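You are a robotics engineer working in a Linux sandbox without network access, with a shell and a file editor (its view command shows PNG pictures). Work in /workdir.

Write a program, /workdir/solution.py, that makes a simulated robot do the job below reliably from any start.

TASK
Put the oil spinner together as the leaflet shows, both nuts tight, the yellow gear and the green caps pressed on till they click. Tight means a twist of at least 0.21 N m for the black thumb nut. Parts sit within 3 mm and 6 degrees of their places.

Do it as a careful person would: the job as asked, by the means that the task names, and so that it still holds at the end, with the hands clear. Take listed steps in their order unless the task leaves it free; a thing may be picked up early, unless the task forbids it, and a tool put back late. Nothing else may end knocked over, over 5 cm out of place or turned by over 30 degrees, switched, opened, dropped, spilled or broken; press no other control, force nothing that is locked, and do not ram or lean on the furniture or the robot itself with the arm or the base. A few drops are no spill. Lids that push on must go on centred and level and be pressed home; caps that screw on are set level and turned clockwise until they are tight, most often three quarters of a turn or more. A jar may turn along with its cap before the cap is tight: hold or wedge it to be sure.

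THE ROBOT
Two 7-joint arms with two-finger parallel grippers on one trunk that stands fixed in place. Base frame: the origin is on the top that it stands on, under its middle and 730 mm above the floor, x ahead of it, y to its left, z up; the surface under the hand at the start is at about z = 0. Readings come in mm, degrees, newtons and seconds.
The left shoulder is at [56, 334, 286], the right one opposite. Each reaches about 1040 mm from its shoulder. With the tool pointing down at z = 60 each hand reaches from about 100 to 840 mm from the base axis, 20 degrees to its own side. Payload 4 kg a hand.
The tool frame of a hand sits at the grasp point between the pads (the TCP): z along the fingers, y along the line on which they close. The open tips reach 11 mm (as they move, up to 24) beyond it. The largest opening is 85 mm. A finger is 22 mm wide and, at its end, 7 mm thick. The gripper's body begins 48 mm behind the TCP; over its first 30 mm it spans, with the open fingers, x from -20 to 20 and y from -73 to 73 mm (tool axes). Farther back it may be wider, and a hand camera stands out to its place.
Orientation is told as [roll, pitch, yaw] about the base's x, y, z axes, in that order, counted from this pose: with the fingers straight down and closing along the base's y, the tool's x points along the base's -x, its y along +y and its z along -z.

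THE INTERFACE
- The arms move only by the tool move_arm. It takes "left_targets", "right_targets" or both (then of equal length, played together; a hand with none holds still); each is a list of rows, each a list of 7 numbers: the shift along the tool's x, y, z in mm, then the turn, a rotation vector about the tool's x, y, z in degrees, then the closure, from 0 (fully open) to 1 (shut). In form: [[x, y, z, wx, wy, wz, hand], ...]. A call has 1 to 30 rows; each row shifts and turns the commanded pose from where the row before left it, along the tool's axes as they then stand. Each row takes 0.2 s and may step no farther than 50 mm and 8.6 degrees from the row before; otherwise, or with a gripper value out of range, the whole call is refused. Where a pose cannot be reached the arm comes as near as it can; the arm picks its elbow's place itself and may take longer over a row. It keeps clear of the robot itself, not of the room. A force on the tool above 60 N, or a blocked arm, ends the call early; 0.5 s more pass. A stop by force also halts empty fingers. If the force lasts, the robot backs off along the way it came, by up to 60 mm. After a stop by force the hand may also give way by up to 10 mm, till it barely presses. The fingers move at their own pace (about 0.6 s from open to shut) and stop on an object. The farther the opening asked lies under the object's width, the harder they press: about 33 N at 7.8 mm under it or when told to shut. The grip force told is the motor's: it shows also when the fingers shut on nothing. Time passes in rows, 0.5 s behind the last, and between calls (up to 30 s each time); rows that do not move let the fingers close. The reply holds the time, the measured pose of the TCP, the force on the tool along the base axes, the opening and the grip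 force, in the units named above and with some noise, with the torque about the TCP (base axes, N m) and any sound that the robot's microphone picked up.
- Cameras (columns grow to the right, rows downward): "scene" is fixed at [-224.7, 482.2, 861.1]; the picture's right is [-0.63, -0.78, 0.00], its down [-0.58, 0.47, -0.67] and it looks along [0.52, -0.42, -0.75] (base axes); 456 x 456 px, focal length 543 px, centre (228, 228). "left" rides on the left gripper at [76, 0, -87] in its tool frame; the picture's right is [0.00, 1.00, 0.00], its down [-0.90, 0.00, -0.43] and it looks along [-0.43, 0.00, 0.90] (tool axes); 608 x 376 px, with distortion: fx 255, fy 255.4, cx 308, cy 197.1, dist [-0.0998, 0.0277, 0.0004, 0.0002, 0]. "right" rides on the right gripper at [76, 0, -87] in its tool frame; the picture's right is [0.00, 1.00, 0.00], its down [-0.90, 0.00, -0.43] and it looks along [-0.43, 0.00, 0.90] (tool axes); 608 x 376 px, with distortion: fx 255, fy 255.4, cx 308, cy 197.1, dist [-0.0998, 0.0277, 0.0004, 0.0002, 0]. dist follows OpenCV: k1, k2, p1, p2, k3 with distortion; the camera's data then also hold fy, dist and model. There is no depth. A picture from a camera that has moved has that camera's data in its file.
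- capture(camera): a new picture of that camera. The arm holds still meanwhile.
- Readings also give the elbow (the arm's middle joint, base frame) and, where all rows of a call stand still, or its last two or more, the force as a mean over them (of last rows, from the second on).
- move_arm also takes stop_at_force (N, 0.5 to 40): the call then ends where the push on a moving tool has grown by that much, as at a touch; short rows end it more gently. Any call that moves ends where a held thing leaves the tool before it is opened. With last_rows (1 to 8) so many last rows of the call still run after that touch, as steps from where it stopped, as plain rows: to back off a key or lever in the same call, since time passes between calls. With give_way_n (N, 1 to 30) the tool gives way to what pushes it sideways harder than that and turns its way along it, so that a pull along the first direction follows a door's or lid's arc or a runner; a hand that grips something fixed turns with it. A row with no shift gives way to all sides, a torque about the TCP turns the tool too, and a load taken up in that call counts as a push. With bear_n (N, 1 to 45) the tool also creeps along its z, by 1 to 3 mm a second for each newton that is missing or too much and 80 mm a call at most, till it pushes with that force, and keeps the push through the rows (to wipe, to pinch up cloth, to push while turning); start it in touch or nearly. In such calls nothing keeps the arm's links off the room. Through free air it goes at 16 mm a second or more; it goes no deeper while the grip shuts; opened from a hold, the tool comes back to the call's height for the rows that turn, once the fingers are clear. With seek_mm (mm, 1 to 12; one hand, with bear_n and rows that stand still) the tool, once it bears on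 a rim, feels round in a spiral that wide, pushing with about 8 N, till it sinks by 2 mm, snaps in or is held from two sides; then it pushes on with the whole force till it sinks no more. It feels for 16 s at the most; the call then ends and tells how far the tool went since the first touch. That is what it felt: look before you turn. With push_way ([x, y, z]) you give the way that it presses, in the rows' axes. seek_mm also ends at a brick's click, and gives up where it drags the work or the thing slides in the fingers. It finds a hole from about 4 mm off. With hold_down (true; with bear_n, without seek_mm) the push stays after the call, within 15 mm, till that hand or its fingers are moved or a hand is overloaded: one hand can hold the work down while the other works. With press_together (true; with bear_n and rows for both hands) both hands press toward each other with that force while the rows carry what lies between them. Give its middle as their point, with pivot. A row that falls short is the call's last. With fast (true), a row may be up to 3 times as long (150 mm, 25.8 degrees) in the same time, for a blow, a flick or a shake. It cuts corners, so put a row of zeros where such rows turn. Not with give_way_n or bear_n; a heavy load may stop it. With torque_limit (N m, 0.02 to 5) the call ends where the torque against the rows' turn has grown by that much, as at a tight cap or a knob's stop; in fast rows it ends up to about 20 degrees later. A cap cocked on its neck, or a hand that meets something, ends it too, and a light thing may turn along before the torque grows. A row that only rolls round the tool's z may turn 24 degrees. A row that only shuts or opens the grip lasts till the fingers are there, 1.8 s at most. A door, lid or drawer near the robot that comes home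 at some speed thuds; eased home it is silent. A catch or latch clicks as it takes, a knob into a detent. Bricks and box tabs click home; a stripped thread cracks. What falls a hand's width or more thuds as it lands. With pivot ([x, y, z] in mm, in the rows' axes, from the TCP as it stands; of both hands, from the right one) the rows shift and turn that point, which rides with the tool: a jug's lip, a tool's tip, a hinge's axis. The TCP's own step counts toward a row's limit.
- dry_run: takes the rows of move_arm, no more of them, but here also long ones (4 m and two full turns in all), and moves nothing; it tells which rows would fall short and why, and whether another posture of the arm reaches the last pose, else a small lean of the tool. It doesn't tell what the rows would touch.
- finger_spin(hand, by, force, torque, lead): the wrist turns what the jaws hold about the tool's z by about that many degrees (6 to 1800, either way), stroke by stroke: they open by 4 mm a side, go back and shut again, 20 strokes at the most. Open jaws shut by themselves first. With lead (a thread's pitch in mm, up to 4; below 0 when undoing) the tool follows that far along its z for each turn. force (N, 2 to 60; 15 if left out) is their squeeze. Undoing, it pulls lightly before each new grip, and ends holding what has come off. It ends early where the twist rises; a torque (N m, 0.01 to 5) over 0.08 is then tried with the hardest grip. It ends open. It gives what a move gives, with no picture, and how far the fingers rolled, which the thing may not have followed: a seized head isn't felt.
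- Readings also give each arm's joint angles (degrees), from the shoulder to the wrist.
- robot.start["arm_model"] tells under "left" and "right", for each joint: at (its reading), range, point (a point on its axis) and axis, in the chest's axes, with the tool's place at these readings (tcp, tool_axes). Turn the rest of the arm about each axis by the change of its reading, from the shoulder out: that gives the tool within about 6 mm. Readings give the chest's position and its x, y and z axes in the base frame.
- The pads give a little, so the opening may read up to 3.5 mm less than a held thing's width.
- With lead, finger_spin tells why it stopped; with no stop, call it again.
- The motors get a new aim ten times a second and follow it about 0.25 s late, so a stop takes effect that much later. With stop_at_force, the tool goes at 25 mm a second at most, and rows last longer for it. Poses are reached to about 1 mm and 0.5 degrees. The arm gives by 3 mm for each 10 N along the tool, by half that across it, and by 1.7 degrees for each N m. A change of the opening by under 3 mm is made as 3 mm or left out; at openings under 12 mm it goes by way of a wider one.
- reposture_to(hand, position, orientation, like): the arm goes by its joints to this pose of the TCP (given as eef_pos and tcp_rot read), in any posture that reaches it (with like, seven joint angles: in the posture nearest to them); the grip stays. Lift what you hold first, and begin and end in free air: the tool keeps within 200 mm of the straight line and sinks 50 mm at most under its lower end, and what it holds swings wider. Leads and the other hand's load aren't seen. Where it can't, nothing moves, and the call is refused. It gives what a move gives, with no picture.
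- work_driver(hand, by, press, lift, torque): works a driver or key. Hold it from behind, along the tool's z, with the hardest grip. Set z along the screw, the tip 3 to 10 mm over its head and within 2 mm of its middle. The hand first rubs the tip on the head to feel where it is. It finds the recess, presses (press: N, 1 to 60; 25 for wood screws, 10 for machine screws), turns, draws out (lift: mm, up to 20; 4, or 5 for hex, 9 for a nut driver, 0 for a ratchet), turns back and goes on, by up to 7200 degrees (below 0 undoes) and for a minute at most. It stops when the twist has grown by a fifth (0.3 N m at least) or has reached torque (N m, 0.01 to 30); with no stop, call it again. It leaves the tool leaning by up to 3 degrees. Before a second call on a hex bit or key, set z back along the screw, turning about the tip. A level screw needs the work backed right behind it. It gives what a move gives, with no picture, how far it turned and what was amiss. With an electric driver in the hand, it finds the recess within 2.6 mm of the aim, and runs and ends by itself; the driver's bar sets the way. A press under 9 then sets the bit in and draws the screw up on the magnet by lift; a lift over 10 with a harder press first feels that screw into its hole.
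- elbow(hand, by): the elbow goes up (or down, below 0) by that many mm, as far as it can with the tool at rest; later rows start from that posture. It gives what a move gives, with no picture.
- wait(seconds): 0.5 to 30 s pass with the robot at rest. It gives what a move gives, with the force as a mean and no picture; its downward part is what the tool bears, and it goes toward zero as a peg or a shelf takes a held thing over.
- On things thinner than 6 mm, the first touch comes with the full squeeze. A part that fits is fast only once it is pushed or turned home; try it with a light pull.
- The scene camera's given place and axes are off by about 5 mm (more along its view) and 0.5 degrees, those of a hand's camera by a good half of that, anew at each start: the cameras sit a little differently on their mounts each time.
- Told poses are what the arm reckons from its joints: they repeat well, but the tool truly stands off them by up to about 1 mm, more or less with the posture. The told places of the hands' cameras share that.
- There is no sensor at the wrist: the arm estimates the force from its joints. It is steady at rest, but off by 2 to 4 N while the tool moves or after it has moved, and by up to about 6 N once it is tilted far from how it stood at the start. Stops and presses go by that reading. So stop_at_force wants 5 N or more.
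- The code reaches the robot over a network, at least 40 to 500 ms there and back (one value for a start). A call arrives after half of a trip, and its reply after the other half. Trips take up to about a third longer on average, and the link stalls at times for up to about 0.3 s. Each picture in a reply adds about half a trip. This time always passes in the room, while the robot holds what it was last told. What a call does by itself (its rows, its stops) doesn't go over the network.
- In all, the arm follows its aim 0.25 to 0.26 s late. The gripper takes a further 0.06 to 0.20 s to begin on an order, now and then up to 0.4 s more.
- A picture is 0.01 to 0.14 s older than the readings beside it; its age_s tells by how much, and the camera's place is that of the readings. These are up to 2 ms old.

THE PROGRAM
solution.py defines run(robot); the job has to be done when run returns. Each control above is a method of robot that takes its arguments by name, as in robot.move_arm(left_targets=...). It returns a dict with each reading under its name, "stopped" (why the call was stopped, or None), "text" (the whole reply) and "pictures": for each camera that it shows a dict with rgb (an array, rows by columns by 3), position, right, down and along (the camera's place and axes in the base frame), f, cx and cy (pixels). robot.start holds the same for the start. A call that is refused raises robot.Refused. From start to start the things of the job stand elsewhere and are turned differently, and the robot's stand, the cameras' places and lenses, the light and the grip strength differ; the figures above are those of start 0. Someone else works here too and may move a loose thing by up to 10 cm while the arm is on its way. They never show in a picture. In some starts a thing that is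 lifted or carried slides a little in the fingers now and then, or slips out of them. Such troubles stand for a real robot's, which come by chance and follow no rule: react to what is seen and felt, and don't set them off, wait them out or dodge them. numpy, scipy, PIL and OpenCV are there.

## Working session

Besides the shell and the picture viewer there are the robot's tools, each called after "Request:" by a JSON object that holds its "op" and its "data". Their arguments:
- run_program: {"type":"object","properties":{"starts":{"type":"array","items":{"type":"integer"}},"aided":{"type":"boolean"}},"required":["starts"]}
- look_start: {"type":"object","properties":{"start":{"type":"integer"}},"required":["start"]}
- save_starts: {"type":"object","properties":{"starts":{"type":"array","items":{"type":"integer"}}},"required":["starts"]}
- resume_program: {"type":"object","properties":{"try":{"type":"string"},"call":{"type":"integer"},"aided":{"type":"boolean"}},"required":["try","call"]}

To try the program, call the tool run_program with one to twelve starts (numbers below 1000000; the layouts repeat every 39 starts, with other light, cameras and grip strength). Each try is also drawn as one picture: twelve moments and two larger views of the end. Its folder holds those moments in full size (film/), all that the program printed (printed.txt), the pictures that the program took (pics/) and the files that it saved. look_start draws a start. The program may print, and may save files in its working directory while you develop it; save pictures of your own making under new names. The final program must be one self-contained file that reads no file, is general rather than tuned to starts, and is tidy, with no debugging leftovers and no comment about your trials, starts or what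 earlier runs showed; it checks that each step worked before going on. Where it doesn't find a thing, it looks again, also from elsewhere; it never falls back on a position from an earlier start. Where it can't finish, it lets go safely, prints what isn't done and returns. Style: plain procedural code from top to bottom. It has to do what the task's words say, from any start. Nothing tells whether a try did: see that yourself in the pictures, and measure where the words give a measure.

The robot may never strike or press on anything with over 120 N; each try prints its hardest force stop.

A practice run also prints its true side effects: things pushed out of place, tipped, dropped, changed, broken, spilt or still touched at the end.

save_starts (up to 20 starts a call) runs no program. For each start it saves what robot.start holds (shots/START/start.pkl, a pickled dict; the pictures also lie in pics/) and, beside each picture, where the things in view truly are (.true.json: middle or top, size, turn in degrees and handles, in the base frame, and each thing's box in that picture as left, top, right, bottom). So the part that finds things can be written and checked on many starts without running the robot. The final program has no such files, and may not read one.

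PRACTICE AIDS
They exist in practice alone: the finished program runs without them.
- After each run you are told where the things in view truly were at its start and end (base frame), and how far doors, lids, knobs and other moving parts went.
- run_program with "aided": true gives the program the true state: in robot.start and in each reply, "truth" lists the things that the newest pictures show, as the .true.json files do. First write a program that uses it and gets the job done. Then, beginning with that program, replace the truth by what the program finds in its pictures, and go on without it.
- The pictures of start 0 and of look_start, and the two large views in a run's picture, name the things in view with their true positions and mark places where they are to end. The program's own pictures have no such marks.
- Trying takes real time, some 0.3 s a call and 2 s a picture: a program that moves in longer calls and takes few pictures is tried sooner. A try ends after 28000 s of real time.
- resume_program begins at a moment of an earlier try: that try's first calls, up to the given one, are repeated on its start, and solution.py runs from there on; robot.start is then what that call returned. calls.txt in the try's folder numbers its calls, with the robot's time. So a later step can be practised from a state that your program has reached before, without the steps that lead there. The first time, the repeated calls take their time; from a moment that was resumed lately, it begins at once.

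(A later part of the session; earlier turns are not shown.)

```bash
cd /workdir; cat src/p0_head.py src/p1*.py
```

```text
"""Puts the oil spinner together as its leaflet shows.

Lengths are in mm, angles in degrees, forces in N. A pose is a 4 x 4 matrix in the base frame.
A part's own frame has its origin in the middle of its underside.
"""
from functools import lru_cache, partial
from itertools import islice, product

import cv2
import numpy as np
from scipy.linalg import block_diag
from scipy.spatial.transform import Rotation

HANDS = ("left", "right")
UP = np.array([0.0, 0.0, 1.0])
TOOL_DOWN = np.diag([-1.0, 1.0, -1.0])

state = {}    # the robot, its last reading, and what is known of its arms and cameras
things = []   # the parts found so far: kind, pose, and the step that has put them on


class Trouble(Exception):
    """A step did not work as planned."""


# ---------------------------------------------------------------- the parts' shapes

def cylinder(r, z0, z1, x=0.0, bore=0.0, bevel=0.0, edges="top foot side"):
    return dict(r=r, z0=z0, z1=z1, x=x, bore=bore, bevel=bevel, edges=edges.split())


def block(length, width, z0, z1, bevel=0.0):
    return dict(half=(length / 2, width / 2), z0=z0, z1=z1, x=0.0, bevel=bevel, edges=["top"])


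def hole(r, z, x=0.0):
    return dict(r=r, z0=z, z1=z, x=x, bore=0.0, bevel=0.0, edges=["hole" if z else "mouth"])


POST_X, SPINDLE_X, WHITE_X, CRANK_X, HANDLE_X = 121.0, -29.0, 1.0, 51.0, 22.5

SHAPES = {
    "base": [block(277.5, 109.6, 0, 14, bevel=3.0),
             cylinder(9.9, 14, 122, -POST_X, edges="side"), cylinder(9.9, 14, 122, POST_X, edges="side"),
             cylinder(3.9, 122, 154, -POST_X, edges="side"), cylinder(3.9, 122, 154, POST_X, edges="side"),
             cylinder(10, 14, 40, SPINDLE_X, edges="side"), cylinder(3.9, 40, 68, SPINDLE_X, edges="side")],
    "pad": [cylinder(27.9, 0, 10, edges="top"), hole(10.8, 10)],
    "tub": [cylinder(70.5, 0, 74, bore=68.2, bevel=1.0, edges="top bore"), cylinder(68, 0, 3, edges="")],
    "bush": [cylinder(10.7, 0, 10, edges="top side"), hole(4.6, 10), hole(4.6, 0)],
    "basket": [cylinder(55.5, 0, 46, bore=53, bevel=1.0, edges="top"), cylinder(54, 0, 3, edges=""),
               cylinder(8, 3, 40, edges=""), cylinder(4, 40, 100, edges="")],
    "lid": [cylinder(72, 0, 9.5, edges="top"), cylinder(15.8, 5, 26, edges="top side")],
    "bridge": [block(274, 32, 0, 12), hole(4.6, 12, -POST_X), hole(4.6, 12, POST_X), hole(4.6, 12, SPINDLE_X),
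               hole(4.6, 0, -POST_X), hole(4.6, 0, POST_X), hole(4.6, 0, SPINDLE_X),
               cylinder(3.9, 12, 38, WHITE_X, edges="side"), cylinder(3.9, 12, 38, CRANK_X, edges="side")],
    "nut": [cylinder(13.8, 6, 16, edges="top"), cylinder(8, 0, 6, edges=""), hole(4.0, 16), hole(4.0, 0)],
    "yellow": [cylinder(12.4, 0, 11.5, edges="top"), cylinder(9, 11.5, 23, bevel=3.7, edges="top side"), hole(4, 0)],
    "white": [cylinder(18.8, 0, 12, edges="top"), hole(4.2, 12)],
    "crank": [cylinder(32.4, 0, 12, edges="top"), hole(4.1, 12), cylinder(6.8, 12, 46, HANDLE_X, bevel=2.8)],
    "cap": [cylinder(8, 0, 18, bevel=4.0), hole(4.2, 0)],
}
COUNT = {kind: 2 if kind in ("nut", "cap") else 1 for kind in SHAPES}
RESTS = dict(cap=(90, 180), yellow=(90, 110, 180), nut=(45, 90, 180), bush=(90,), white=(90,), crank=(90, 148),
             basket=(90, 136), bridge=(90, 115, -90, -115))    # the leans at which a part that tips over comes to rest
TURNED = ("base", "bridge", "crank")    # parts that are not round
NAMES = dict(base="base", pad="red pad", tub="steel tub", bush="brass bush", basket="sieve basket", lid="lid",
             bridge="gear bridge", nut="thumb nut", yellow="yellow gear", white="white gear", crank="crank wheel",
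             cap="green cap")

# The leaflet's steps: the part, what carries it and where along that, the height of its underside
# when it is home, and the height of the peg that it goes over.
STEPS = [dict(zip(("kind", "on", "x", "seat", "top"), row)) for row in (
    ("pad", "base", SPINDLE_X, 14, 68), ("tub", "base", SPINDLE_X, 24, 68), ("bush", "base", SPINDLE_X, 40, 68),
    ("basket", "base", SPINDLE_X, 50, 68), ("lid", "base", SPINDLE_X, 92, 150), ("bridge", "base", 0.0, 122, 154),
    ("nut", "base", -POST_X, 134, 154), ("nut", "base", POST_X, 134, 154), ("yellow", "bridge", SPINDLE_X, 135, 150),
    ("white", "bridge", WHITE_X, 134, 160), ("crank", "bridge", CRANK_X, 134, 160),
    ("cap", "bridge", WHITE_X, 147, 160), ("cap", "bridge", CRANK_X, 147, 160))]
NUT_PITCH, NUT_TWIST = 1.5, 0.38
PRESSED, PRESS = ("yellow", "cap"), 33.0


def the(kind):
    return next(thing for thing in things if thing["kind"] == kind)


def carrier(step):
    """The part whose peg a step uses; the base stands in for the bridge until that is on."""
    return the(step["on"]) if the(step["on"])["step"] else the("base")


def seat_pose(step):
    pose = carrier(step)["pose"]
    return level_pose(*carry(pose, [step["x"], 0, 0])[:2], step["seat"], yaw_of(pose))


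# ---------------------------------------------------------------- poses

def make_pose(position, rotation=np.eye(3)):
    pose = np.eye(4)
    pose[:3, :3], pose[:3, 3] = rotation, position
    return pose


def turn(axis, angle):
    return Rotation.from_euler(axis, angle, degrees=True).as_matrix()


def level_pose(x, y, z=0.0, yaw=0.0):
    return make_pose([x, y, z], turn("z", yaw))


def tool_axes(yaw, tilt=0.0):
    """The tool pointing down, turned by yaw, then leant by tilt about the line on which it closes."""
    return turn("z", yaw) @ TOOL_DOWN @ turn("y", tilt)


def yaw_of(pose):
    """The turn about the vertical, told by the y axis, or by the x axis if that one lies much more level."""
    if abs(pose[2, 1]) > abs(pose[2, 0]) + 0.5:
        return float(np.degrees(np.arctan2(pose[1, 0], pose[0, 0])))
    return float(np.degrees(np.arctan2(-pose[0, 1], pose[1, 1])))


def lean_of(pose):
    return float(np.degrees(np.arccos(np.clip(pose[2, 2], -1, 1))))


def fallen(pose):
    return lean_of(pose) > 2.5


def tipped(kind, lean):
    """Whether a part lies on its side or top at that lean, rather than propped."""
    return lean >= 40 and kind in RESTS


def wrap(angle):
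    return (angle + 180.0) % 360.0 - 180.0


def shifted(pose, x=0.0, y=0.0, z=0.0):
    return level_pose(x, y, z) @ pose


def carry(pose, points):
    return np.asarray(points) @ pose[:3, :3].T + pose[:3, 3]


def unit(vectors):
    return vectors / (np.linalg.norm(vectors, axis=-1, keepdims=True) + 1e-12)


def apart(a, b):
    """The distance between two poses, seen from above."""
    return float(np.linalg.norm(a[:2, 3] - b[:2, 3]))


# ---------------------------------------------------------------- the arms and what is in their way

CELL, MAP_LOW, MAP_SIZE = 2.0, np.array([-300.0, -900.0]), (620, 1150)
WALL, TALLEST = 900.0, 270.0
MAST = [((0, 0, 0), (0, 0, 95), 62), ((-95, 0, 115), (40, 0, 115), 40),
        ((-11, 2, 126), (-54, 212, 610), 22), ((-54, 212, 610), (-54, 212, 790), 50)]
PARKED = [0.0, 0.0, 0.0, 30.0, 0.0, 62.0]


def read_arms():
    """Takes the shoulders, link lengths and joint senses from the robot's own model."""
    start = state["robot"].start
    for hand in HANDS:
        model = start["arm_model"][hand]
        point = np.array(model["point"] + [model["tcp"]]) + start["chest position"]
        state[hand] = dict(
            shoulder=np.array([point[0, 0], point[0, 1], point[1, 2]]),
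            links=[np.linalg.norm(point[b] - point[a]) for a, b in ((1, 3), (3, 5), (5, 7))],
            sense=np.sign(model["axis"][0][2]), opening=85.0, parked=False, mount=np.zeros(6), calibrated=False)


def other(hand):
    return HANDS[1 - HANDS.index(hand)]


def tool(hand):
    reading = state["reading"]
    return make_pose(reading[hand + "_eef_pos"], turn("xyz", reading[hand + "_tcp_rot"]) @ TOOL_DOWN)


def opening(hand):
    return state["reading"][hand + "_opening"]


def wrist_roll(hand):
    """The tool's yaw from the arm's swing as the last joint tells it: 180 in the middle of its range."""
    return 180 + state[hand]["sense"] * state["reading"][hand + "_joint angles"][6]


def finger_reach(width):
    """How far the finger tips reach beyond the TCP at an opening."""
    return 57.15 * np.cos(np.arcsin(width / 114.3 - 0.084)) - 32.0


def hand_blocks(width):
    """The hand as boxes (low corner, high corner) in the tool frame."""
    half, tip = width / 2, finger_reach(width)
    boxes = [((-20, -42, -100), (20, 42, -46)), ((-40, -40, -200), (40, 40, -96)), ((-56, -20, -120), (-38, 20, -80)),
             ((40, -15, -120), (96, 15, -79)), ((36, -47, -170), (78, 47, -133))]
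    for x, y0, y1, z0, z1 in ((11, half, half + 7.5, tip - 6, tip), (11, half, half + 14, tip - 40, tip - 6),
                              (19, half, half + 33, tip - 60, tip - 39),
                              (19, half, min(half + 46, 75), tip - 76, tip - 60),
                              (19, half, max(half + 33, 65), tip - 100, tip - 76)):
        boxes += [((-x, y0, z0), (x, y1, z1)), ((-x, -y1, z0), (x, -y0, z1))]
    return np.array(boxes, float)


def box_points(low, high, step=7.0):
    axes = [np.linspace(a, b, int(np.ceil((b - a) / step)) + 1) for a, b in zip(low, high)]
    points = np.stack(np.meshgrid(*axes), -1).reshape(-1, 3)
    return points[((points == low) | (points == high)).any(1)]


@lru_cache(None)
def hand_points(width):
    """Points on the hand and round the wrist, in the tool frame."""
    wrist = [turn("z", angle) @ [48, 0, z] for angle in range(0, 360, 30) for z in (-250, -310, -350)]
    return np.vstack([box_points(low, high, 7.0 if high[2] > -90 else 12.0) for low, high in hand_blocks(width)] + wrist)


@lru_cache(None)
def part_points(kind):
    """Points on a part's underside and top."""
    points = []
    for solid in SHAPES[kind]:
        x, y = solid.get("half") or (solid["r"], solid["r"])
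        grid = box_points((-x, -y, 0), (x, y, 0), 6.0)
        if "r" in solid:
            grid *= np.minimum(1, solid["r"] / (np.linalg.norm(grid, axis=1, keepdims=True) + 1e-9))
        points += [grid + [solid["x"], 0, solid["z0"]], grid + [solid["x"], 0, solid["z1"]]]
    return np.vstack(points)


def middle_of(kind, pose):
    return carry(pose, part_points(kind).mean(0))


def rest_pose(kind, place, yaw, lean):
    """A part that rests on a place, leant about its own y axis; the bridge falls over about its length."""
    axes = turn("z", yaw) @ turn("x" if kind == "bridge" and abs(lean) >= 40 else "y", lean)
    points = part_points(kind) @ axes.T
    return make_pose(place - np.append(points[:, :2].mean(0), points[:, 2].min()), axes)


def cells(points):
    index = np.round((np.asarray(points)[..., :2] - MAP_LOW) / CELL).astype(int)
    return np.clip(index[..., 0], 0, MAP_SIZE[0] - 1), np.clip(index[..., 1], 0, MAP_SIZE[1] - 1)


def disc(radius):
    n = int(round(radius / CELL))
    return cv2.getStructuringElement(cv2.MORPH_ELLIPSE, (2 * n + 1, 2 * n + 1))


def draw_part(heights, kind, pose):
    """Raises a height map to a part's solids."""
    around = np.radians(np.arange(0, 360, 10))
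    ring = np.stack([np.cos(around), np.sin(around), 0 * around], 1)
    for solid in SHAPES[kind]:
        if "half" in solid:
            outline = np.array([[1, 1, 0], [1, -1, 0], [-1, -1, 0], [-1, 1, 0]]) * [*solid["half"], 0]
        else:
            outline = ring * solid["r"]
        points = carry(pose, np.vstack([outline + [solid["x"], 0, z] for z in (solid["z0"], solid["z1"])]))
        corners = cv2.convexHull(np.stack(cells(points)[::-1], 1).astype(np.int32))
        mask = np.zeros(MAP_SIZE, np.uint8)
        if solid.get("bore") and pose[2, 2] > 0.99:
            cv2.polylines(mask, [corners], True, 1, 2)
        else:
            cv2.fillConvexPoly(mask, corners, 1)
        np.maximum(heights, points[:, 2].max(), out=heights, where=mask > 0)


def height_map(without=None, planned=0):
    """How high things stand over each cell of the table, with so many steps taken as done."""
    heights = state["clutter"].copy()
    for thing in things:
        if thing is not without:
            draw_part(heights, thing["kind"], thing["pose"])
    for step in STEPS[:planned]:
        draw_part(heights, step["kind"], seat_pose(step))
    return heights


def postures(hand, poses):
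    """Joint angles, elbows and wrists for tool poses, with the elbow straight above the arm's line."""
    arm = state[hand]
    upper, fore, last = arm["links"]
    wrist = poses[:, :3, 3] - last * poses[:, :3, 2]
    offset = wrist - arm["shoulder"]
    span = np.linalg.norm(offset, axis=1)
    swing = np.arctan2(offset[:, 1], offset[:, 0])
    bend = np.pi - np.arccos(np.clip((upper ** 2 + fore ** 2 - span ** 2) / (2 * upper * fore), -1, 1))
    lean = np.arccos(offset[:, 2] / span) - np.arccos(
        np.clip((upper ** 2 + span ** 2 - fore ** 2) / (2 * upper * span), -1, 1))
    forearm = Rotation.from_euler("ZY", np.stack([swing, lean + bend], 1)).as_matrix()
    rest = forearm.transpose(0, 2, 1) @ poses[:, :3, :3] @ np.diag([-1.0, -1.0, 1.0])
    twist = np.arctan(rest[:, 1, 2] / (rest[:, 0, 2] + 1e-9)) * (np.hypot(rest[:, 0, 2], rest[:, 1, 2]) > 0.03)
    rest = Rotation.from_euler("Z", -twist[:, None]).as_matrix() @ rest
    nod, roll = np.arctan2(rest[:, 0, 2], rest[:, 2, 2]), np.arctan2(rest[:, 1, 0], rest[:, 1, 1])
    sense = arm["sense"]
    joints = np.degrees(np.stack([sense * swing, lean, 0 * lean, bend, -sense * twist, nod, -sense * roll], 1))
    elbow = arm["shoulder"] + upper * np.stack(
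        [np.sin(lean) * np.cos(swing), np.sin(lean) * np.sin(swing), np.cos(lean)], 1)
    return joints, elbow, wrist


def gap_to_line(points, a, b):
    a, b = np.asarray(a, float), np.asarray(b, float)
    along = np.clip((points - a) @ (b - a) / ((b - a) @ (b - a)), 0, 1)
    return np.linalg.norm(points - a - along[..., None] * (b - a), axis=-1)


def reachable(hand, poses, points, slack=0.0):
    """Which tool poses the arm can take, with its links and the given tool points clear of the robot."""
    poses = np.asarray(poses)
    joints, elbow, wrist = postures(hand, poses)
    low = np.array([-150, -14, -1, 12, -50, -110, -162]) - slack * np.array([5, 6, 0, 3, 45, 4, 20])
    high = np.array([150, 110, 1, 142.5, 50, 110, 162]) + slack * np.array([5, 5, 0, 1.5, 45, 4, 20])
    good = ((joints >= low) & (joints <= high)).all(1)
    shoulder, far = state[hand]["shoulder"], state[other(hand)]["shoulder"]
    share = np.linspace(0, 1, 9)[:, None, None]
    links = np.concatenate([shoulder + share * (elbow - shoulder), elbow + share * (wrist - elbow),
                            wrist + 0.45 * share * (poses[:, :3, 3] - wrist)])
    held = points[::5] @ poses[:, :3, :3].transpose(0, 2, 1) + poses[:, None, :3, 3]
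    margin = 14 - 6 * slack
    for a, b, radius in MAST + [(far * [1, 1, 0], far + 440 * UP, 52)]:
        good &= gap_to_line(links, a, b).min(0) > radius + 46 + margin
        good &= gap_to_line(held, a, b).min(1) > radius + margin
    return good & (gap_to_line(held, shoulder * [1, 1, 0], shoulder).min(1) > 50 + margin)


def headroom(poses, points, heights):
    """For each pose, the least height of the tool points over a height map."""
    placed = points @ poses[:, :3, :3].transpose(0, 2, 1) + poses[:, None, :3, 3]
    return (placed[..., 2] - heights[cells(placed)]).min(1)


def margins(heights):
    """A height map widened by several margins, each with the price of coming that near; the narrowest is last."""
    return [(cv2.dilate(heights, disc(margin)), price) for margin, price in ((22, 1), (12, 2), (6, 5), (2, np.inf))]


def crowding(poses, points, room):
    """A cost for each pose: 0 with room all round, rising as things come near the points, infinite in touch."""
    cost, near = np.zeros(len(poses)), np.arange(len(poses))
    for heights, price in room:
        near = near[headroom(poses[near], points, heights) < 0.2]
        cost[near] += price
    return cost


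def round_shoulder(hand, pose):
    """A tool pose as the wrist's radius, swing and rise from the shoulder, and the tool's yaw from the swing and tilt."""
    offset = pose[:3, 3] - state[hand]["links"][2] * pose[:3, 2] - state[hand]["shoulder"]
    swing = np.degrees(np.arctan2(offset[1], offset[0]))
    tilt = np.degrees(np.arctan2(pose[2, 0], -pose[2, 2]))
    return np.array([np.hypot(*offset[:2]), swing, offset[2], (yaw_of(pose) - swing) % 360, tilt])


def sweep(hand, a, b, bulge, sink, points, heights):
    """Tool poses round the shoulder from a to b, just over a height map, and their cost; None if there is no such way.

    The way bulges outward by so much, and may sink to its lower end's height at once.
    """
    arm = state[hand]
    upper, fore, last = arm["links"]
    length = np.hypot(b[0] - a[0], np.radians(b[1] - a[1]) * max(a[0], b[0]))
    count = int(max(length / 12, abs(bulge) / 5, abs(b[3] - a[3] + b[1] - a[1]) / 4, abs(b[4] - a[4]) / 2, 2)) + 2
    share = np.linspace(0, 1, count)
    radius, swing, up, yaw, tilt = (a + share[:, None] * (b - a)).T
    if sink:
        up[1:-1] = up.min()
    poses = np.array([make_pose([0, 0, 0], tool_axes(y + s, t)) for y, s, t in zip(yaw, swing, tilt)])
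    outward = np.stack([np.cos(np.radians(swing)), np.sin(np.radians(swing)), 0 * swing], 1)
    ramp = 14 * np.maximum(0, abs(np.arange(count)[:, None] - np.arange(count)) - 2)
    inward = np.minimum(share, 1 - share)
    aside = bulge * np.minimum(1, 4 * inward)
    wary, midway = np.maximum(heights, state["big things"]), np.hypot(length * inward, aside) > 60
    lack = np.zeros(count)
    for _ in range(5):
        up = np.minimum((up + lack - ramp).max(1), 420)
        out = np.clip(radius + aside, 150 + 0.27 * up, np.sqrt((upper + fore - 5) ** 2 - up ** 2))
        up = np.maximum(up, np.sqrt(np.maximum(256 ** 2 - out ** 2, 0)))
        poses[:, :3, 3] = arm["shoulder"] + last * poses[:, :3, 2] + out[:, None] * outward + up[:, None] * UP
        for some, under in ((midway, wary), (~midway, heights)):
            lack[some] = np.maximum(0, 16 - headroom(poses[some], points, under))
        if lack.max() < 3:
            return (up.mean() + 0.3 * abs(bulge), list(poses)) if reachable(hand, poses, points, 1.0).all() else None
    return None


def plan_route(hand, start, goal, points, heights, rolled=180.0):
    """Tool poses from start to goal: up, round the shoulder just over what stands there, and down."""
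    a, b = round_shoulder(hand, start), round_shoulder(hand, goal)
    a[3] = rolled + wrap(a[3] - rolled)
    wide = np.maximum(heights, cv2.dilate(heights * (heights < WALL), disc(14)))
    best = np.inf, None
    for sink, bulge in product([True, False] if state["held"] else [False], (0, -90, 90, -200, 200, -330)):
        least = min(a[2], b[2]) if sink else (a[2] + b[2]) / 2
        if least + 0.3 * abs(bulge) + 15 < best[0]:
            best = min(best, sweep(hand, a, b, bulge, sink, points, wide) or best, key=lambda way: way[0])
    if best[1] is None:
        return None
    first, final = (shifted(end, z=max(0, near[2, 3] - end[2, 3]) * (1.0 if apart(end, near) < 3 else 0.5))
                    for end, near in ((start, best[1][0]), (goal, best[1][-1])))
    return [first] + best[1] + [final, goal]


def ready_pose(hand, yaw, tilt=0.0):
    """High over the table in front of the shoulder, a little toward the robot's middle."""
    x, y, _ = state[hand]["shoulder"]
    return make_pose([x + 310, 0.85 * y, 320], tool_axes(yaw - np.sign(y) * 9, tilt))


def ready_for(hand, pose):
    """The ready pose with the wrist rolled and bent about as it is at another pose."""
    yaw, tilt = round_shoulder(hand, pose)[3:]
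    return ready_pose(hand, np.clip(yaw, 40, 320), np.clip(tilt, -15, 15))


def gets_to(hand, pose, points, heights):
    return plan_route(hand, ready_for(hand, pose), pose, points, heights) is not None


def command(name, **arguments):
    """Calls the robot and keeps its reading."""
    try:
        reply = getattr(state["robot"], name)(**arguments)
    except state["robot"].Refused as refusal:
        raise Trouble(f"{name} was refused: {refusal}")
    if "left_eef_pos" in reply:
        state["reading"] = reply
    state["heard"] += "".join(line for line in reply["text"].splitlines() if line.startswith("heard"))
    return reply


def send_rows(hand, rows, **options):
    closure = float(np.clip(1 - state[hand]["opening"] / 85.0, 0, 1))
    for first in range(0, len(rows), 30):
        targets = [[*map(float, row), closure] for row in rows[first:first + 30]]
        reply = command("move_arm", **{hand + "_targets": targets}, **options)
        if reply["stopped"] or "out of reach" in reply["text"]:
            break
    return reply


def rows_through(start, poses, step):
    """Rows that lead through the poses; short stretches that run on straight are joined."""
    def between(a, b):
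        relative = np.linalg.inv(a) @ b
        return relative[:3, 3], Rotation.from_matrix(relative[:3, :3]).as_rotvec(degrees=True)

    rows, here, index = [], start, 0
    while index < len(poses):
        while index + 1 < len(poses):
            shift, spin = between(here, poses[index + 1])
            bend = gap_to_line(poses[index][:3, 3], here[:3, 3] + 1e-6, poses[index + 1][:3, 3])
            if np.linalg.norm(shift) > step or np.linalg.norm(spin) > 8.4 or bend > 1.5:
                break
            index += 1
        shift, spin = between(here, poses[index])
        parts = int(np.ceil(max(np.linalg.norm(shift) / step, np.linalg.norm(spin) / 8.4, 1)))
        for part in range(parts):
            rows.append([*Rotation.from_rotvec(-spin * part / parts, degrees=True).apply(shift / parts), *spin / parts])
        here, index = poses[index], index + 1
    return rows


def raise_elbow(hand):
    """The arm swings its elbow out as the tool turns; this brings it back over the arm's line."""
    _, elbow, _ = postures(hand, tool(hand)[None])
    if np.linalg.norm(elbow[0] - state["reading"][hand + "_elbow"]) > 45:
        command("elbow", hand=hand, by=150)


def arrived(hand, pose):
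    error = np.linalg.inv(tool(hand)) @ pose
    return np.linalg.norm(error[:3, 3]) < 5 and np.trace(error[:3, :3]) > 2.997


def follow(hand, poses, step=40.0):
    """Moves through free air, and checks that the tool has arrived."""
    while poses:
        turned = np.cumsum([abs(wrap(yaw_of(b) - yaw_of(a))) for a, b in zip([tool(hand)] + poses, poses)])
        count = max(1, int((turned < 90).sum()))
        stretch, poses = poses[:count], poses[count:]
        reply = send_rows(hand, rows_through(tool(hand), stretch, step))
        if not reply["stopped"] and "out of reach" not in reply["text"] and not arrived(hand, stretch[-1]):
            reply = send_rows(hand, rows_through(tool(hand), stretch[-1:], step))
        if reply["stopped"] and "left the tool" not in reply["stopped"]:
            state["shunned"].append(tool(hand)[:3, 3])
        if reply["stopped"] or not arrived(hand, stretch[-1]):
            raise Trouble(f"the {hand} hand did not arrive ({reply['stopped'] or 'out of reach'})")
        if turned[count - 1] > 10:
            raise_elbow(hand)


def rise(hand, height, step=10.0):
    follow(hand, [shifted(tool(hand), z=height)], step)


def settle(hand, goal):
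    """Corrects what is left over on the way to a pose; small errors only by half, as the joints stick."""
    for _ in range(4):
        here = tool(hand)
        error = goal[:3, 3] - here[:3, 3]
        spin = Rotation.from_matrix(goal[:3, :3] @ here[:3, :3].T).magnitude()
        if np.hypot(*error[:2]) < 0.4 and abs(error[2]) < 0.8 and spin < np.radians(0.15):
            break
        follow(hand, [make_pose(here[:3, 3] + error * (1.0 if np.linalg.norm(error) > 1.6 else 0.5), goal[:3, :3])])


def set_fingers(hand, width):
    state[hand]["opening"] = float(np.clip(width, 0, 85))
    send_rows(hand, [[0] * 6])


def reposture(hand, pose, joints):
    angles = Rotation.from_matrix(pose[:3, :3] @ TOOL_DOWN).as_euler("xyz", degrees=True)
    reply = command("reposture_to", hand=hand, position=pose[:3, 3].tolist(), orientation=angles.tolist(),
                    like=[float(angle) for angle in joints])
    if reply["stopped"]:
        raise Trouble(f"the {hand} arm was stopped: {reply['stopped']}")


def park(hand):
    """Stands the arm upright, out of the other arm's way."""
    arm = state[hand]
    if arm["parked"]:
        return
    travel(hand, ready_pose(hand, np.clip(wrist_roll(hand), 40, 320)))
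    roll = float(np.clip(state["reading"][hand + "_joint angles"][6], -150, 150))
    pose = make_pose(arm["shoulder"])
    for angle, length in zip(PARKED[1::2], arm["links"]):
        pose = pose @ make_pose([0, 0, 0], turn("y", angle)) @ make_pose([0, 0, length])
    reposture(hand, pose @ make_pose([0, 0, 0], turn("z", 180 - arm["sense"] * roll)), PARKED + [roll])
    arm["parked"] = True


def wake(hand, yaw=180.0):
    """Makes this arm the one that works; the other one is parked."""
    park(other(hand))
    if state[hand]["parked"]:
        pose = ready_pose(hand, np.clip(yaw, 40, 320))
        reposture(hand, pose, postures(hand, pose[None])[0][0])
        state[hand]["parked"] = False


def load_points(hand):
    """The hand's points together with those of the part that it holds."""
    points = hand_points(round(max(opening(hand), state[hand]["opening"])))
    if state["held"]:
        points = np.vstack([points, carry(state["held"]["hold"]["in_hand"], part_points(state["held"]["kind"]))])
    return points


def unwind(hand):
    """Where the upper arm has stood upright, the joints at its ends are wound up against each other: sets them straight."""
    if abs(state["reading"][hand + "_joint angles"][2]) > 45:
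        heights = height_map(state["held"])
        near = cv2.dilate(heights * (heights < WALL), disc(30))
        rise(hand, max(1, 50 - headroom(tool(hand)[None], load_points(hand), near)[0]), 25.0)
        reposture(hand, tool(hand), postures(hand, tool(hand)[None])[0][0])


def travel(hand, goal):
    """Takes the hand, with what it holds, to a pose over all that stands between; if need be by its ready place."""
    if state[hand]["parked"]:
        wake(hand, round_shoulder(hand, goal)[3])
    unwind(hand)
    points, heights, start, rolled = load_points(hand), height_map(state["held"]), tool(hand), wrist_roll(hand)
    legs = [plan_route(hand, start, goal, points, heights, rolled)]
    if not all(legs):
        stops = [start, ready_pose(hand, np.clip(rolled, 40, 320), round_shoulder(hand, start)[4] / 2),
                 ready_for(hand, goal), goal]
        legs = [plan_route(hand, a, b, points, heights, rolled if a is start else 180) for a, b in zip(stops, stops[1:])]
        legs[0] = legs[0] or plan_route(hand, *stops[:2], points, np.minimum(heights, TALLEST), rolled)
    if not all(legs):
        raise Trouble(f"the {hand} hand has no way to {np.round(goal[:3, 3])}")
    follow(hand, sum(legs, []), 30.0 if state["held"] else 45.0)
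```

```bash
cd /workdir; cat src/p2*.py; 
```

```text
# ---------------------------------------------------------------- pictures, and fitting a part's edges to them

FIXED, FREE = 1e-3, 30.0
ON_LEVEL = np.array([FREE, FREE, FIXED, FIXED, FIXED, FREE])    # how far x, y, z and the three turns may change
MOUNT_SPREAD = np.array([2.5, 2.5, 3.0, 0.4, 0.4, 0.4])


def make_view(camera, picture):
    """A picture with its camera's data; a hand's camera is placed by the hand's reading."""
    view = dict(camera=camera, image=cv2.GaussianBlur(picture["rgb"].astype(np.float32), (0, 0), 0.6),
                told=make_pose(picture["position"], Rotation.from_matrix(
                    np.array([picture["right"], picture["down"], picture["along"]]).T).as_matrix()),
                focal=np.array([picture["f"], picture.get("fy", picture["f"])]),
                centre=np.array([picture["cx"], picture["cy"]]), dist=picture.get("dist", np.zeros(5)))
    if camera in HANDS:
        view.update(tool=tool(camera), opening=opening(camera))
    return view


def look(camera):
    return make_view(camera, command("capture", camera=camera)["pictures"][camera])


def nudge(change):
    return make_pose(change[:3], Rotation.from_rotvec(change[3:], degrees=True).as_matrix())


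def eye_pose(view):
    return view["told"] @ nudge(state[view["camera"]]["mount"]) if view["camera"] in HANDS else view["told"]


def project(view, points):
    """Pixels of points in the base frame; those behind or far beside the camera land outside the picture."""
    eye = eye_pose(view)
    local = (points - eye[:3, 3]) @ eye[:3, :3]
    x, y = np.moveaxis(np.clip(local[..., :2] / np.maximum(local[..., 2:], 1.0), -2.2, 2.2), -1, 0)
    k1, k2, p1, p2, k3 = view["dist"]
    r2 = x * x + y * y
    scale = 1 + r2 * (k1 + r2 * (k2 + r2 * k3))
    bent = np.stack([x * scale + 2 * p1 * x * y + p2 * (r2 + 2 * x * x),
                     y * scale + p1 * (r2 + 2 * y * y) + 2 * p2 * x * y], -1)
    return bent * view["focal"] + view["centre"]


def in_picture(view, pixels, border=2.0):
    size = np.array(view["image"].shape[1::-1])
    return ((pixels >= border) & (pixels <= size - 1 - border)).all(-1)


def sample(image, pixels):
    flat = pixels.reshape(-1, pixels.shape[-2], 2).astype(np.float32)
    values = cv2.remap(image, flat[..., 0], flat[..., 1], cv2.INTER_LINEAR, borderMode=cv2.BORDER_REPLICATE)
    return values.reshape(pixels.shape[:-1] + image.shape[2:])


def crosses_box(points, eye, low, high):
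    """Whether the lines of sight from the points to the eye pass through a box."""
    ray = eye - points
    ray = np.where(abs(ray) < 1e-9, 1e-9, ray)
    a, b = (low - points) / ray, (high - points) / ray
    return np.maximum(np.minimum(a, b).max(-1), 0) < np.minimum(np.maximum(a, b).min(-1), 1)


def hidden_by(solids, pose, points, eye, grow):
    """Which points some solids, grown by so much, hide from the eye."""
    inverse = np.linalg.inv(pose)
    points, eye = carry(inverse, points), carry(inverse, eye)
    hidden = np.zeros(len(points), bool)
    for solid in solids:
        extra = grow - (0.45 * solid["bevel"] if grow < 0 else 0)
        z0, z1 = solid["z0"] - extra, solid["z1"] + extra
        if "half" in solid:
            x, y = np.array(solid["half"]) + extra
            hidden |= crosses_box(points, eye, np.array([-x, -y, z0]), np.array([x, y, z1]))
        elif solid["z1"] > solid["z0"]:
            start, ray = points - [solid["x"], 0, 0], eye - points
            rise = np.where(abs(ray[:, 2]) < 1e-9, 1e-9, ray[:, 2])
            a, b = np.sort(np.clip([(z0 - start[:, 2]) / rise, (z1 - start[:, 2]) / rise], 0, 1), axis=0)
            nearest = np.clip(-(start * ray)[:, :2].sum(1) / ((ray[:, :2] ** 2).sum(1) + 1e-9), a, b)
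            radii = [np.linalg.norm((start + t[:, None] * ray)[:, :2], axis=1) for t in (nearest, a, b)]
            hidden |= (b > a) & (radii[0] < solid["r"] + extra) & (np.maximum(*radii[1:]) > solid["bore"] - extra)
    return hidden


def hidden_by_hand(view, points):
    if "tool" not in view:
        return np.zeros(len(points), bool)
    inverse = np.linalg.inv(view["tool"])
    boxes = hand_blocks(view["opening"])
    boxes = boxes[boxes[:, 1, 0] < 30]
    return crosses_box(carry(inverse, points)[:, None], carry(inverse, eye_pose(view)[:3, 3]),
                       boxes[:, 0] - 1.5, boxes[:, 1] + 1.5).any(1)


def robot_feet():
    return [0 * UP] + [state[hand]["shoulder"] * [1, 1, 0] for hand in HANDS]


def hidden_by_robot(view, points):
    hidden = hidden_by_hand(view, points)
    for foot, height in zip(robot_feet(), (150, 330, 330)):
        hidden |= hidden_by([cylinder(50, 0, height)], make_pose(foot), points, eye_pose(view)[:3, 3], 0)
    return hidden


def edge_points(kind, eye, every):
    """Points on a part's clearest edges, or on every one, as seen from the eye in its own frame; their directions."""
    edges = []    # points, the normals of the two faces that meet there, the bevel between them
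    for solid in SHAPES[kind]:
        z0, z1, bevel = solid["z0"], solid["z1"], solid["bevel"]
        if "half" in solid:
            for axis, sign in ((0, 1), (0, -1), (1, 1), (1, -1)):
                out, along = sign * np.eye(3)[axis], np.eye(3)[1 - axis]
                span = solid["half"][1 - axis] - bevel - 2
                line = out * solid["half"][axis] + np.linspace(-span, span, int(8 + span / 4))[:, None] * along
                edges += [(line + z1 * UP, out, UP, bevel), (line + z0 * UP, out, -UP, 0.0)][:1 + (every or bevel > 0)]
            continue
        centre = np.array([solid["x"], 0, 0])
        around = np.linspace(0, 2 * np.pi, int(16 + 1.2 * solid["r"]), endpoint=False)
        out = np.stack([np.cos(around), np.sin(around), 0 * around], 1)
        rims = dict(top=(solid["r"], z1, out, UP, bevel), foot=(solid["r"], z0, out, -UP, 0.0),
                    hole=(solid["r"], z1, -out, UP, 0.0), mouth=(solid["r"], z0, -out, -UP, 0.0),
                    bore=(solid["bore"], z1, -out, UP, 0.0))
        for name in sorted({*solid["edges"], *(["top", "foot", "side"] if every and z1 > z0 + 3 else [])}):
            if name in rims:
                radius, z, *faces = rims[name]
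                edges.append((centre + radius * out + z * UP, *faces))
            elif np.hypot(*(eye - centre)[:2]) > 1.5 * solid["r"]:
                bearing = np.arctan2(*(eye - centre)[1::-1])
                spread = np.arccos(solid["r"] / np.hypot(*(eye - centre)[:2]))
                levels = np.linspace(z0 + 2, z1 - bevel - 2, int(3 + (z1 - z0) / 8))[:, None] * UP
                for angle in (bearing - spread, bearing + spread):
                    normal = np.array([np.cos(angle), np.sin(angle), 0])
                    edges.append((centre + solid["r"] * normal + levels, normal, np.cross(UP, normal), -1.0))
    points, first, second = (np.vstack([np.broadcast_to(edge[i], edge[0].shape) for edge in edges]) for i in range(3))
    bevel = np.concatenate([np.full(len(edge[0]), edge[3]) for edge in edges])
    sight, tangents = unit(eye - points), np.cross(first, second)
    facing = np.stack([(first * sight).sum(1), (second * sight).sum(1)]) > 0
    across = unit(np.cross(tangents, sight))
    across *= np.sign((across * (first + second)).sum(1, keepdims=True))
    points = points + np.maximum(bevel, 0)[:, None] * (across - first - second)
    seen = (bevel < 0) | (facing[0] != facing[1]) | (facing.all(0) & (bevel < 0.5))
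    return points[seen], tangents[seen]


def scan_edges(view, thing, reach):
    """The picture's contrast across each visible edge point of a part, within reach pixels of it."""
    pose, eye = thing["pose"], eye_pose(view)[:3, 3]
    every = "trial" in thing or lean_of(pose) > 8
    points, tangents = edge_points(thing["kind"], carry(np.linalg.inv(pose), eye), every)
    points, tangents = carry(pose, points), tangents @ pose[:3, :3].T
    pixels = project(view, points)
    seen = in_picture(view, pixels, 5) & ~hidden_by(SHAPES[thing["kind"]], pose, points, eye, -0.3)
    seen &= ~hidden_by_hand(view, points)
    for near in things:
        if near is not thing and not near["lost"] and seen.any():
            seen &= ~hidden_by(SHAPES[near["kind"]], near["pose"], points + 0.5 * UP, eye, 0.3)
    points, tangents, pixels = points[seen], tangents[seen], pixels[seen]
    if len(points) < 4:
        return None
    slopes = np.stack([project(view, points + 0.1 * axis) - pixels for axis in np.eye(3)], -1) / 0.1
    along = unit((slopes @ tangents[..., None])[..., 0])
    across = along[:, ::-1] * [1, -1]
    offsets = np.arange(-reach - 0.5, reach + 0.6, 0.5)
    lines = pixels[:, None] + offsets[:, None] * across[:, None]
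    colours = np.mean([sample(view["image"], lines + side * along[:, None]) for side in (-1.5, 0, 1.5)], 0)
    contrast = np.linalg.norm(colours[:, 2:] - colours[:, :-2], axis=-1)
    relative = contrast / (np.linalg.norm(colours[:, 1:-1], axis=-1) + 40)
    pull = (across[:, None] @ slopes)[:, 0]
    per_degree = np.radians(1.0)
    lens = eye_pose(view)[:3, :3]
    return dict(offsets=offsets[1:-1], contrast=contrast, strength=relative / (relative + 0.05), pixels=pixels,
                by_part=np.hstack([pull, per_degree * np.cross(points - pose[:3, 3], pull)]),
                by_mount=-np.hstack([pull @ lens, per_degree * np.cross(points - eye, pull) @ lens]))


def move_thing(thing, change):
    pose = thing["pose"]
    thing["pose"] = make_pose(pose[:3, 3] + change[:3], nudge(change)[:3, :3] @ pose[:3, :3])


def search_fit(views, thing, within, axes=np.eye(3)[:2]):
    """Shifts a part along two axes, and turns it if it is long, to where its edges meet most contrast."""
    scans = [scan for scan in (scan_edges(view, thing, int(2.4 * within) + 2) for view in views) if scan]
    if not scans:
        return
    steps = np.linspace(-within, within, 2 * int(min(within * 1.5, 16)) + 1)
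    turns = np.linspace(-within, within, 11) / 4 if thing["kind"] in ("base", "bridge") else [0.0]
    a, b, spin = (grid.reshape(-1, 1) for grid in np.meshgrid(steps, steps, turns))
    changes = np.hstack([a * axes[0] + b * axes[1], 0 * spin, 0 * spin, spin]).astype(np.float32)
    score = 0
    for scan in scans:
        some = slice(None, None, 1 + len(scan["pixels"]) // 120)
        strength = scan["strength"][some]
        index = np.round((changes @ scan["by_part"][some].T.astype(np.float32) - scan["offsets"][0]) * 2).astype(int)
        score = score + strength[np.arange(len(strength)), np.clip(index, 0, strength.shape[1] - 1)].sum(1)
    move_thing(thing, changes[np.argmax(score * (1 - 0.05 * np.hypot(a, b)[:, 0] / within))].astype(float))


def nearest_edges(scan, width):
    """For each edge point: how many pixels away the likeliest edge lies, and how clear it is."""
    contrast, offsets = scan["contrast"], scan["offsets"]
    peaks = (contrast[:, 1:-1] >= contrast[:, :-2]) & (contrast[:, 1:-1] > contrast[:, 2:])
    merit = peaks * scan["strength"][:, 1:-1] * np.exp(-0.5 * (offsets[1:-1] / width) ** 2)
    index, rows = merit.argmax(1) + 1, np.arange(len(contrast))
    left, middle, right = (contrast[rows, index + k] for k in (-1, 0, 1))
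    fine = np.clip(0.5 * (right - left) / np.maximum(2 * middle - left - right, 1e-6), -1, 1)
    return offsets[index] + 0.5 * fine, scan["strength"][rows, index] * peaks.any(1)


def refine_fit(views, group, spread=ON_LEVEL, axes=np.eye(3), hand=None, widths=(2.5, 1.5, 1.0, 1.0)):
    """Least squares of the parts' poses, and of the hand's camera mount if a hand is named.

    The spread tells how far a part may shift along and turn about the axes. Each part gets its support:
    about 0.6 where clear edges lie all along its outline, 0.2 on bare table; its evidence also grows with their length.
    """
    total = np.zeros(6 * len(group) + 6)
    both = np.kron(np.eye(2), axes)
    prior = block_diag(*[both / np.square(spread) @ both.T] * len(group),
                       np.diag((MOUNT_SPREAD if hand else np.full(6, FIXED)) ** -2.0))
    for width in widths:
        rows, misses, weights = [np.zeros((0, len(total)))], [np.zeros(0)], [np.zeros(0)]
        for number, thing in enumerate(group):
            supports = [np.zeros(0)]
            for view in views:
                scan = scan_edges(view, thing, int(2 * width) + 1)
                if scan:
                    miss, clear = nearest_edges(scan, width)
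                    row = np.zeros((len(miss), len(total)))
                    row[:, 6 * number:6 * number + 6], row[:, -6:] = scan["by_part"], scan["by_mount"]
                    rows.append(row), misses.append(miss), weights.append(clear ** 2)
                    supports.append(clear * np.exp(-0.5 * (miss / 1.2) ** 2))
            supports = np.concatenate(supports)
            thing.update(support=supports.sum() / max(len(supports), 12), evidence=(supports - 0.43).sum())
        rows, misses, weights = np.vstack(rows), np.concatenate(misses), np.concatenate(weights)
        total[-6:] = state[hand]["mount"] if hand else 0
        change = np.zeros(len(total))
        for _ in range(4):
            robust = weights / (1 + ((misses - rows @ change) / (0.5 * width)) ** 2)
            change = np.linalg.solve(rows.T * robust @ rows + prior, rows.T @ (robust * misses) - prior @ total)
        total += change
        for number, thing in enumerate(group):
            move_thing(thing, change[6 * number:6 * number + 6])
        if hand:
            state[hand]["mount"] = total[-6:].copy()


def fit_near(views, thing, within, spread=ON_LEVEL, widths=(2.5, 1.5, 1.0, 1.0)):
    """Searches and refines a part's pose; the loose bridge, which looks much alike all along, from several places."""
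    start, fits, slide = thing["pose"], [], 40 if "trial" in thing else 110
    for along in range(-slide, slide + 1, 10) if thing["kind"] == "bridge" and not thing.get("step") else [0]:
        thing["pose"] = start @ level_pose(along, 0)
        search_fit(views, thing, within)
        refine_fit(views, [thing], spread, widths=widths)
        fits.append({key: thing[key] for key in ("pose", "support", "evidence")})
    thing.update(max(fits, key=lambda fit: fit["evidence"]))
```

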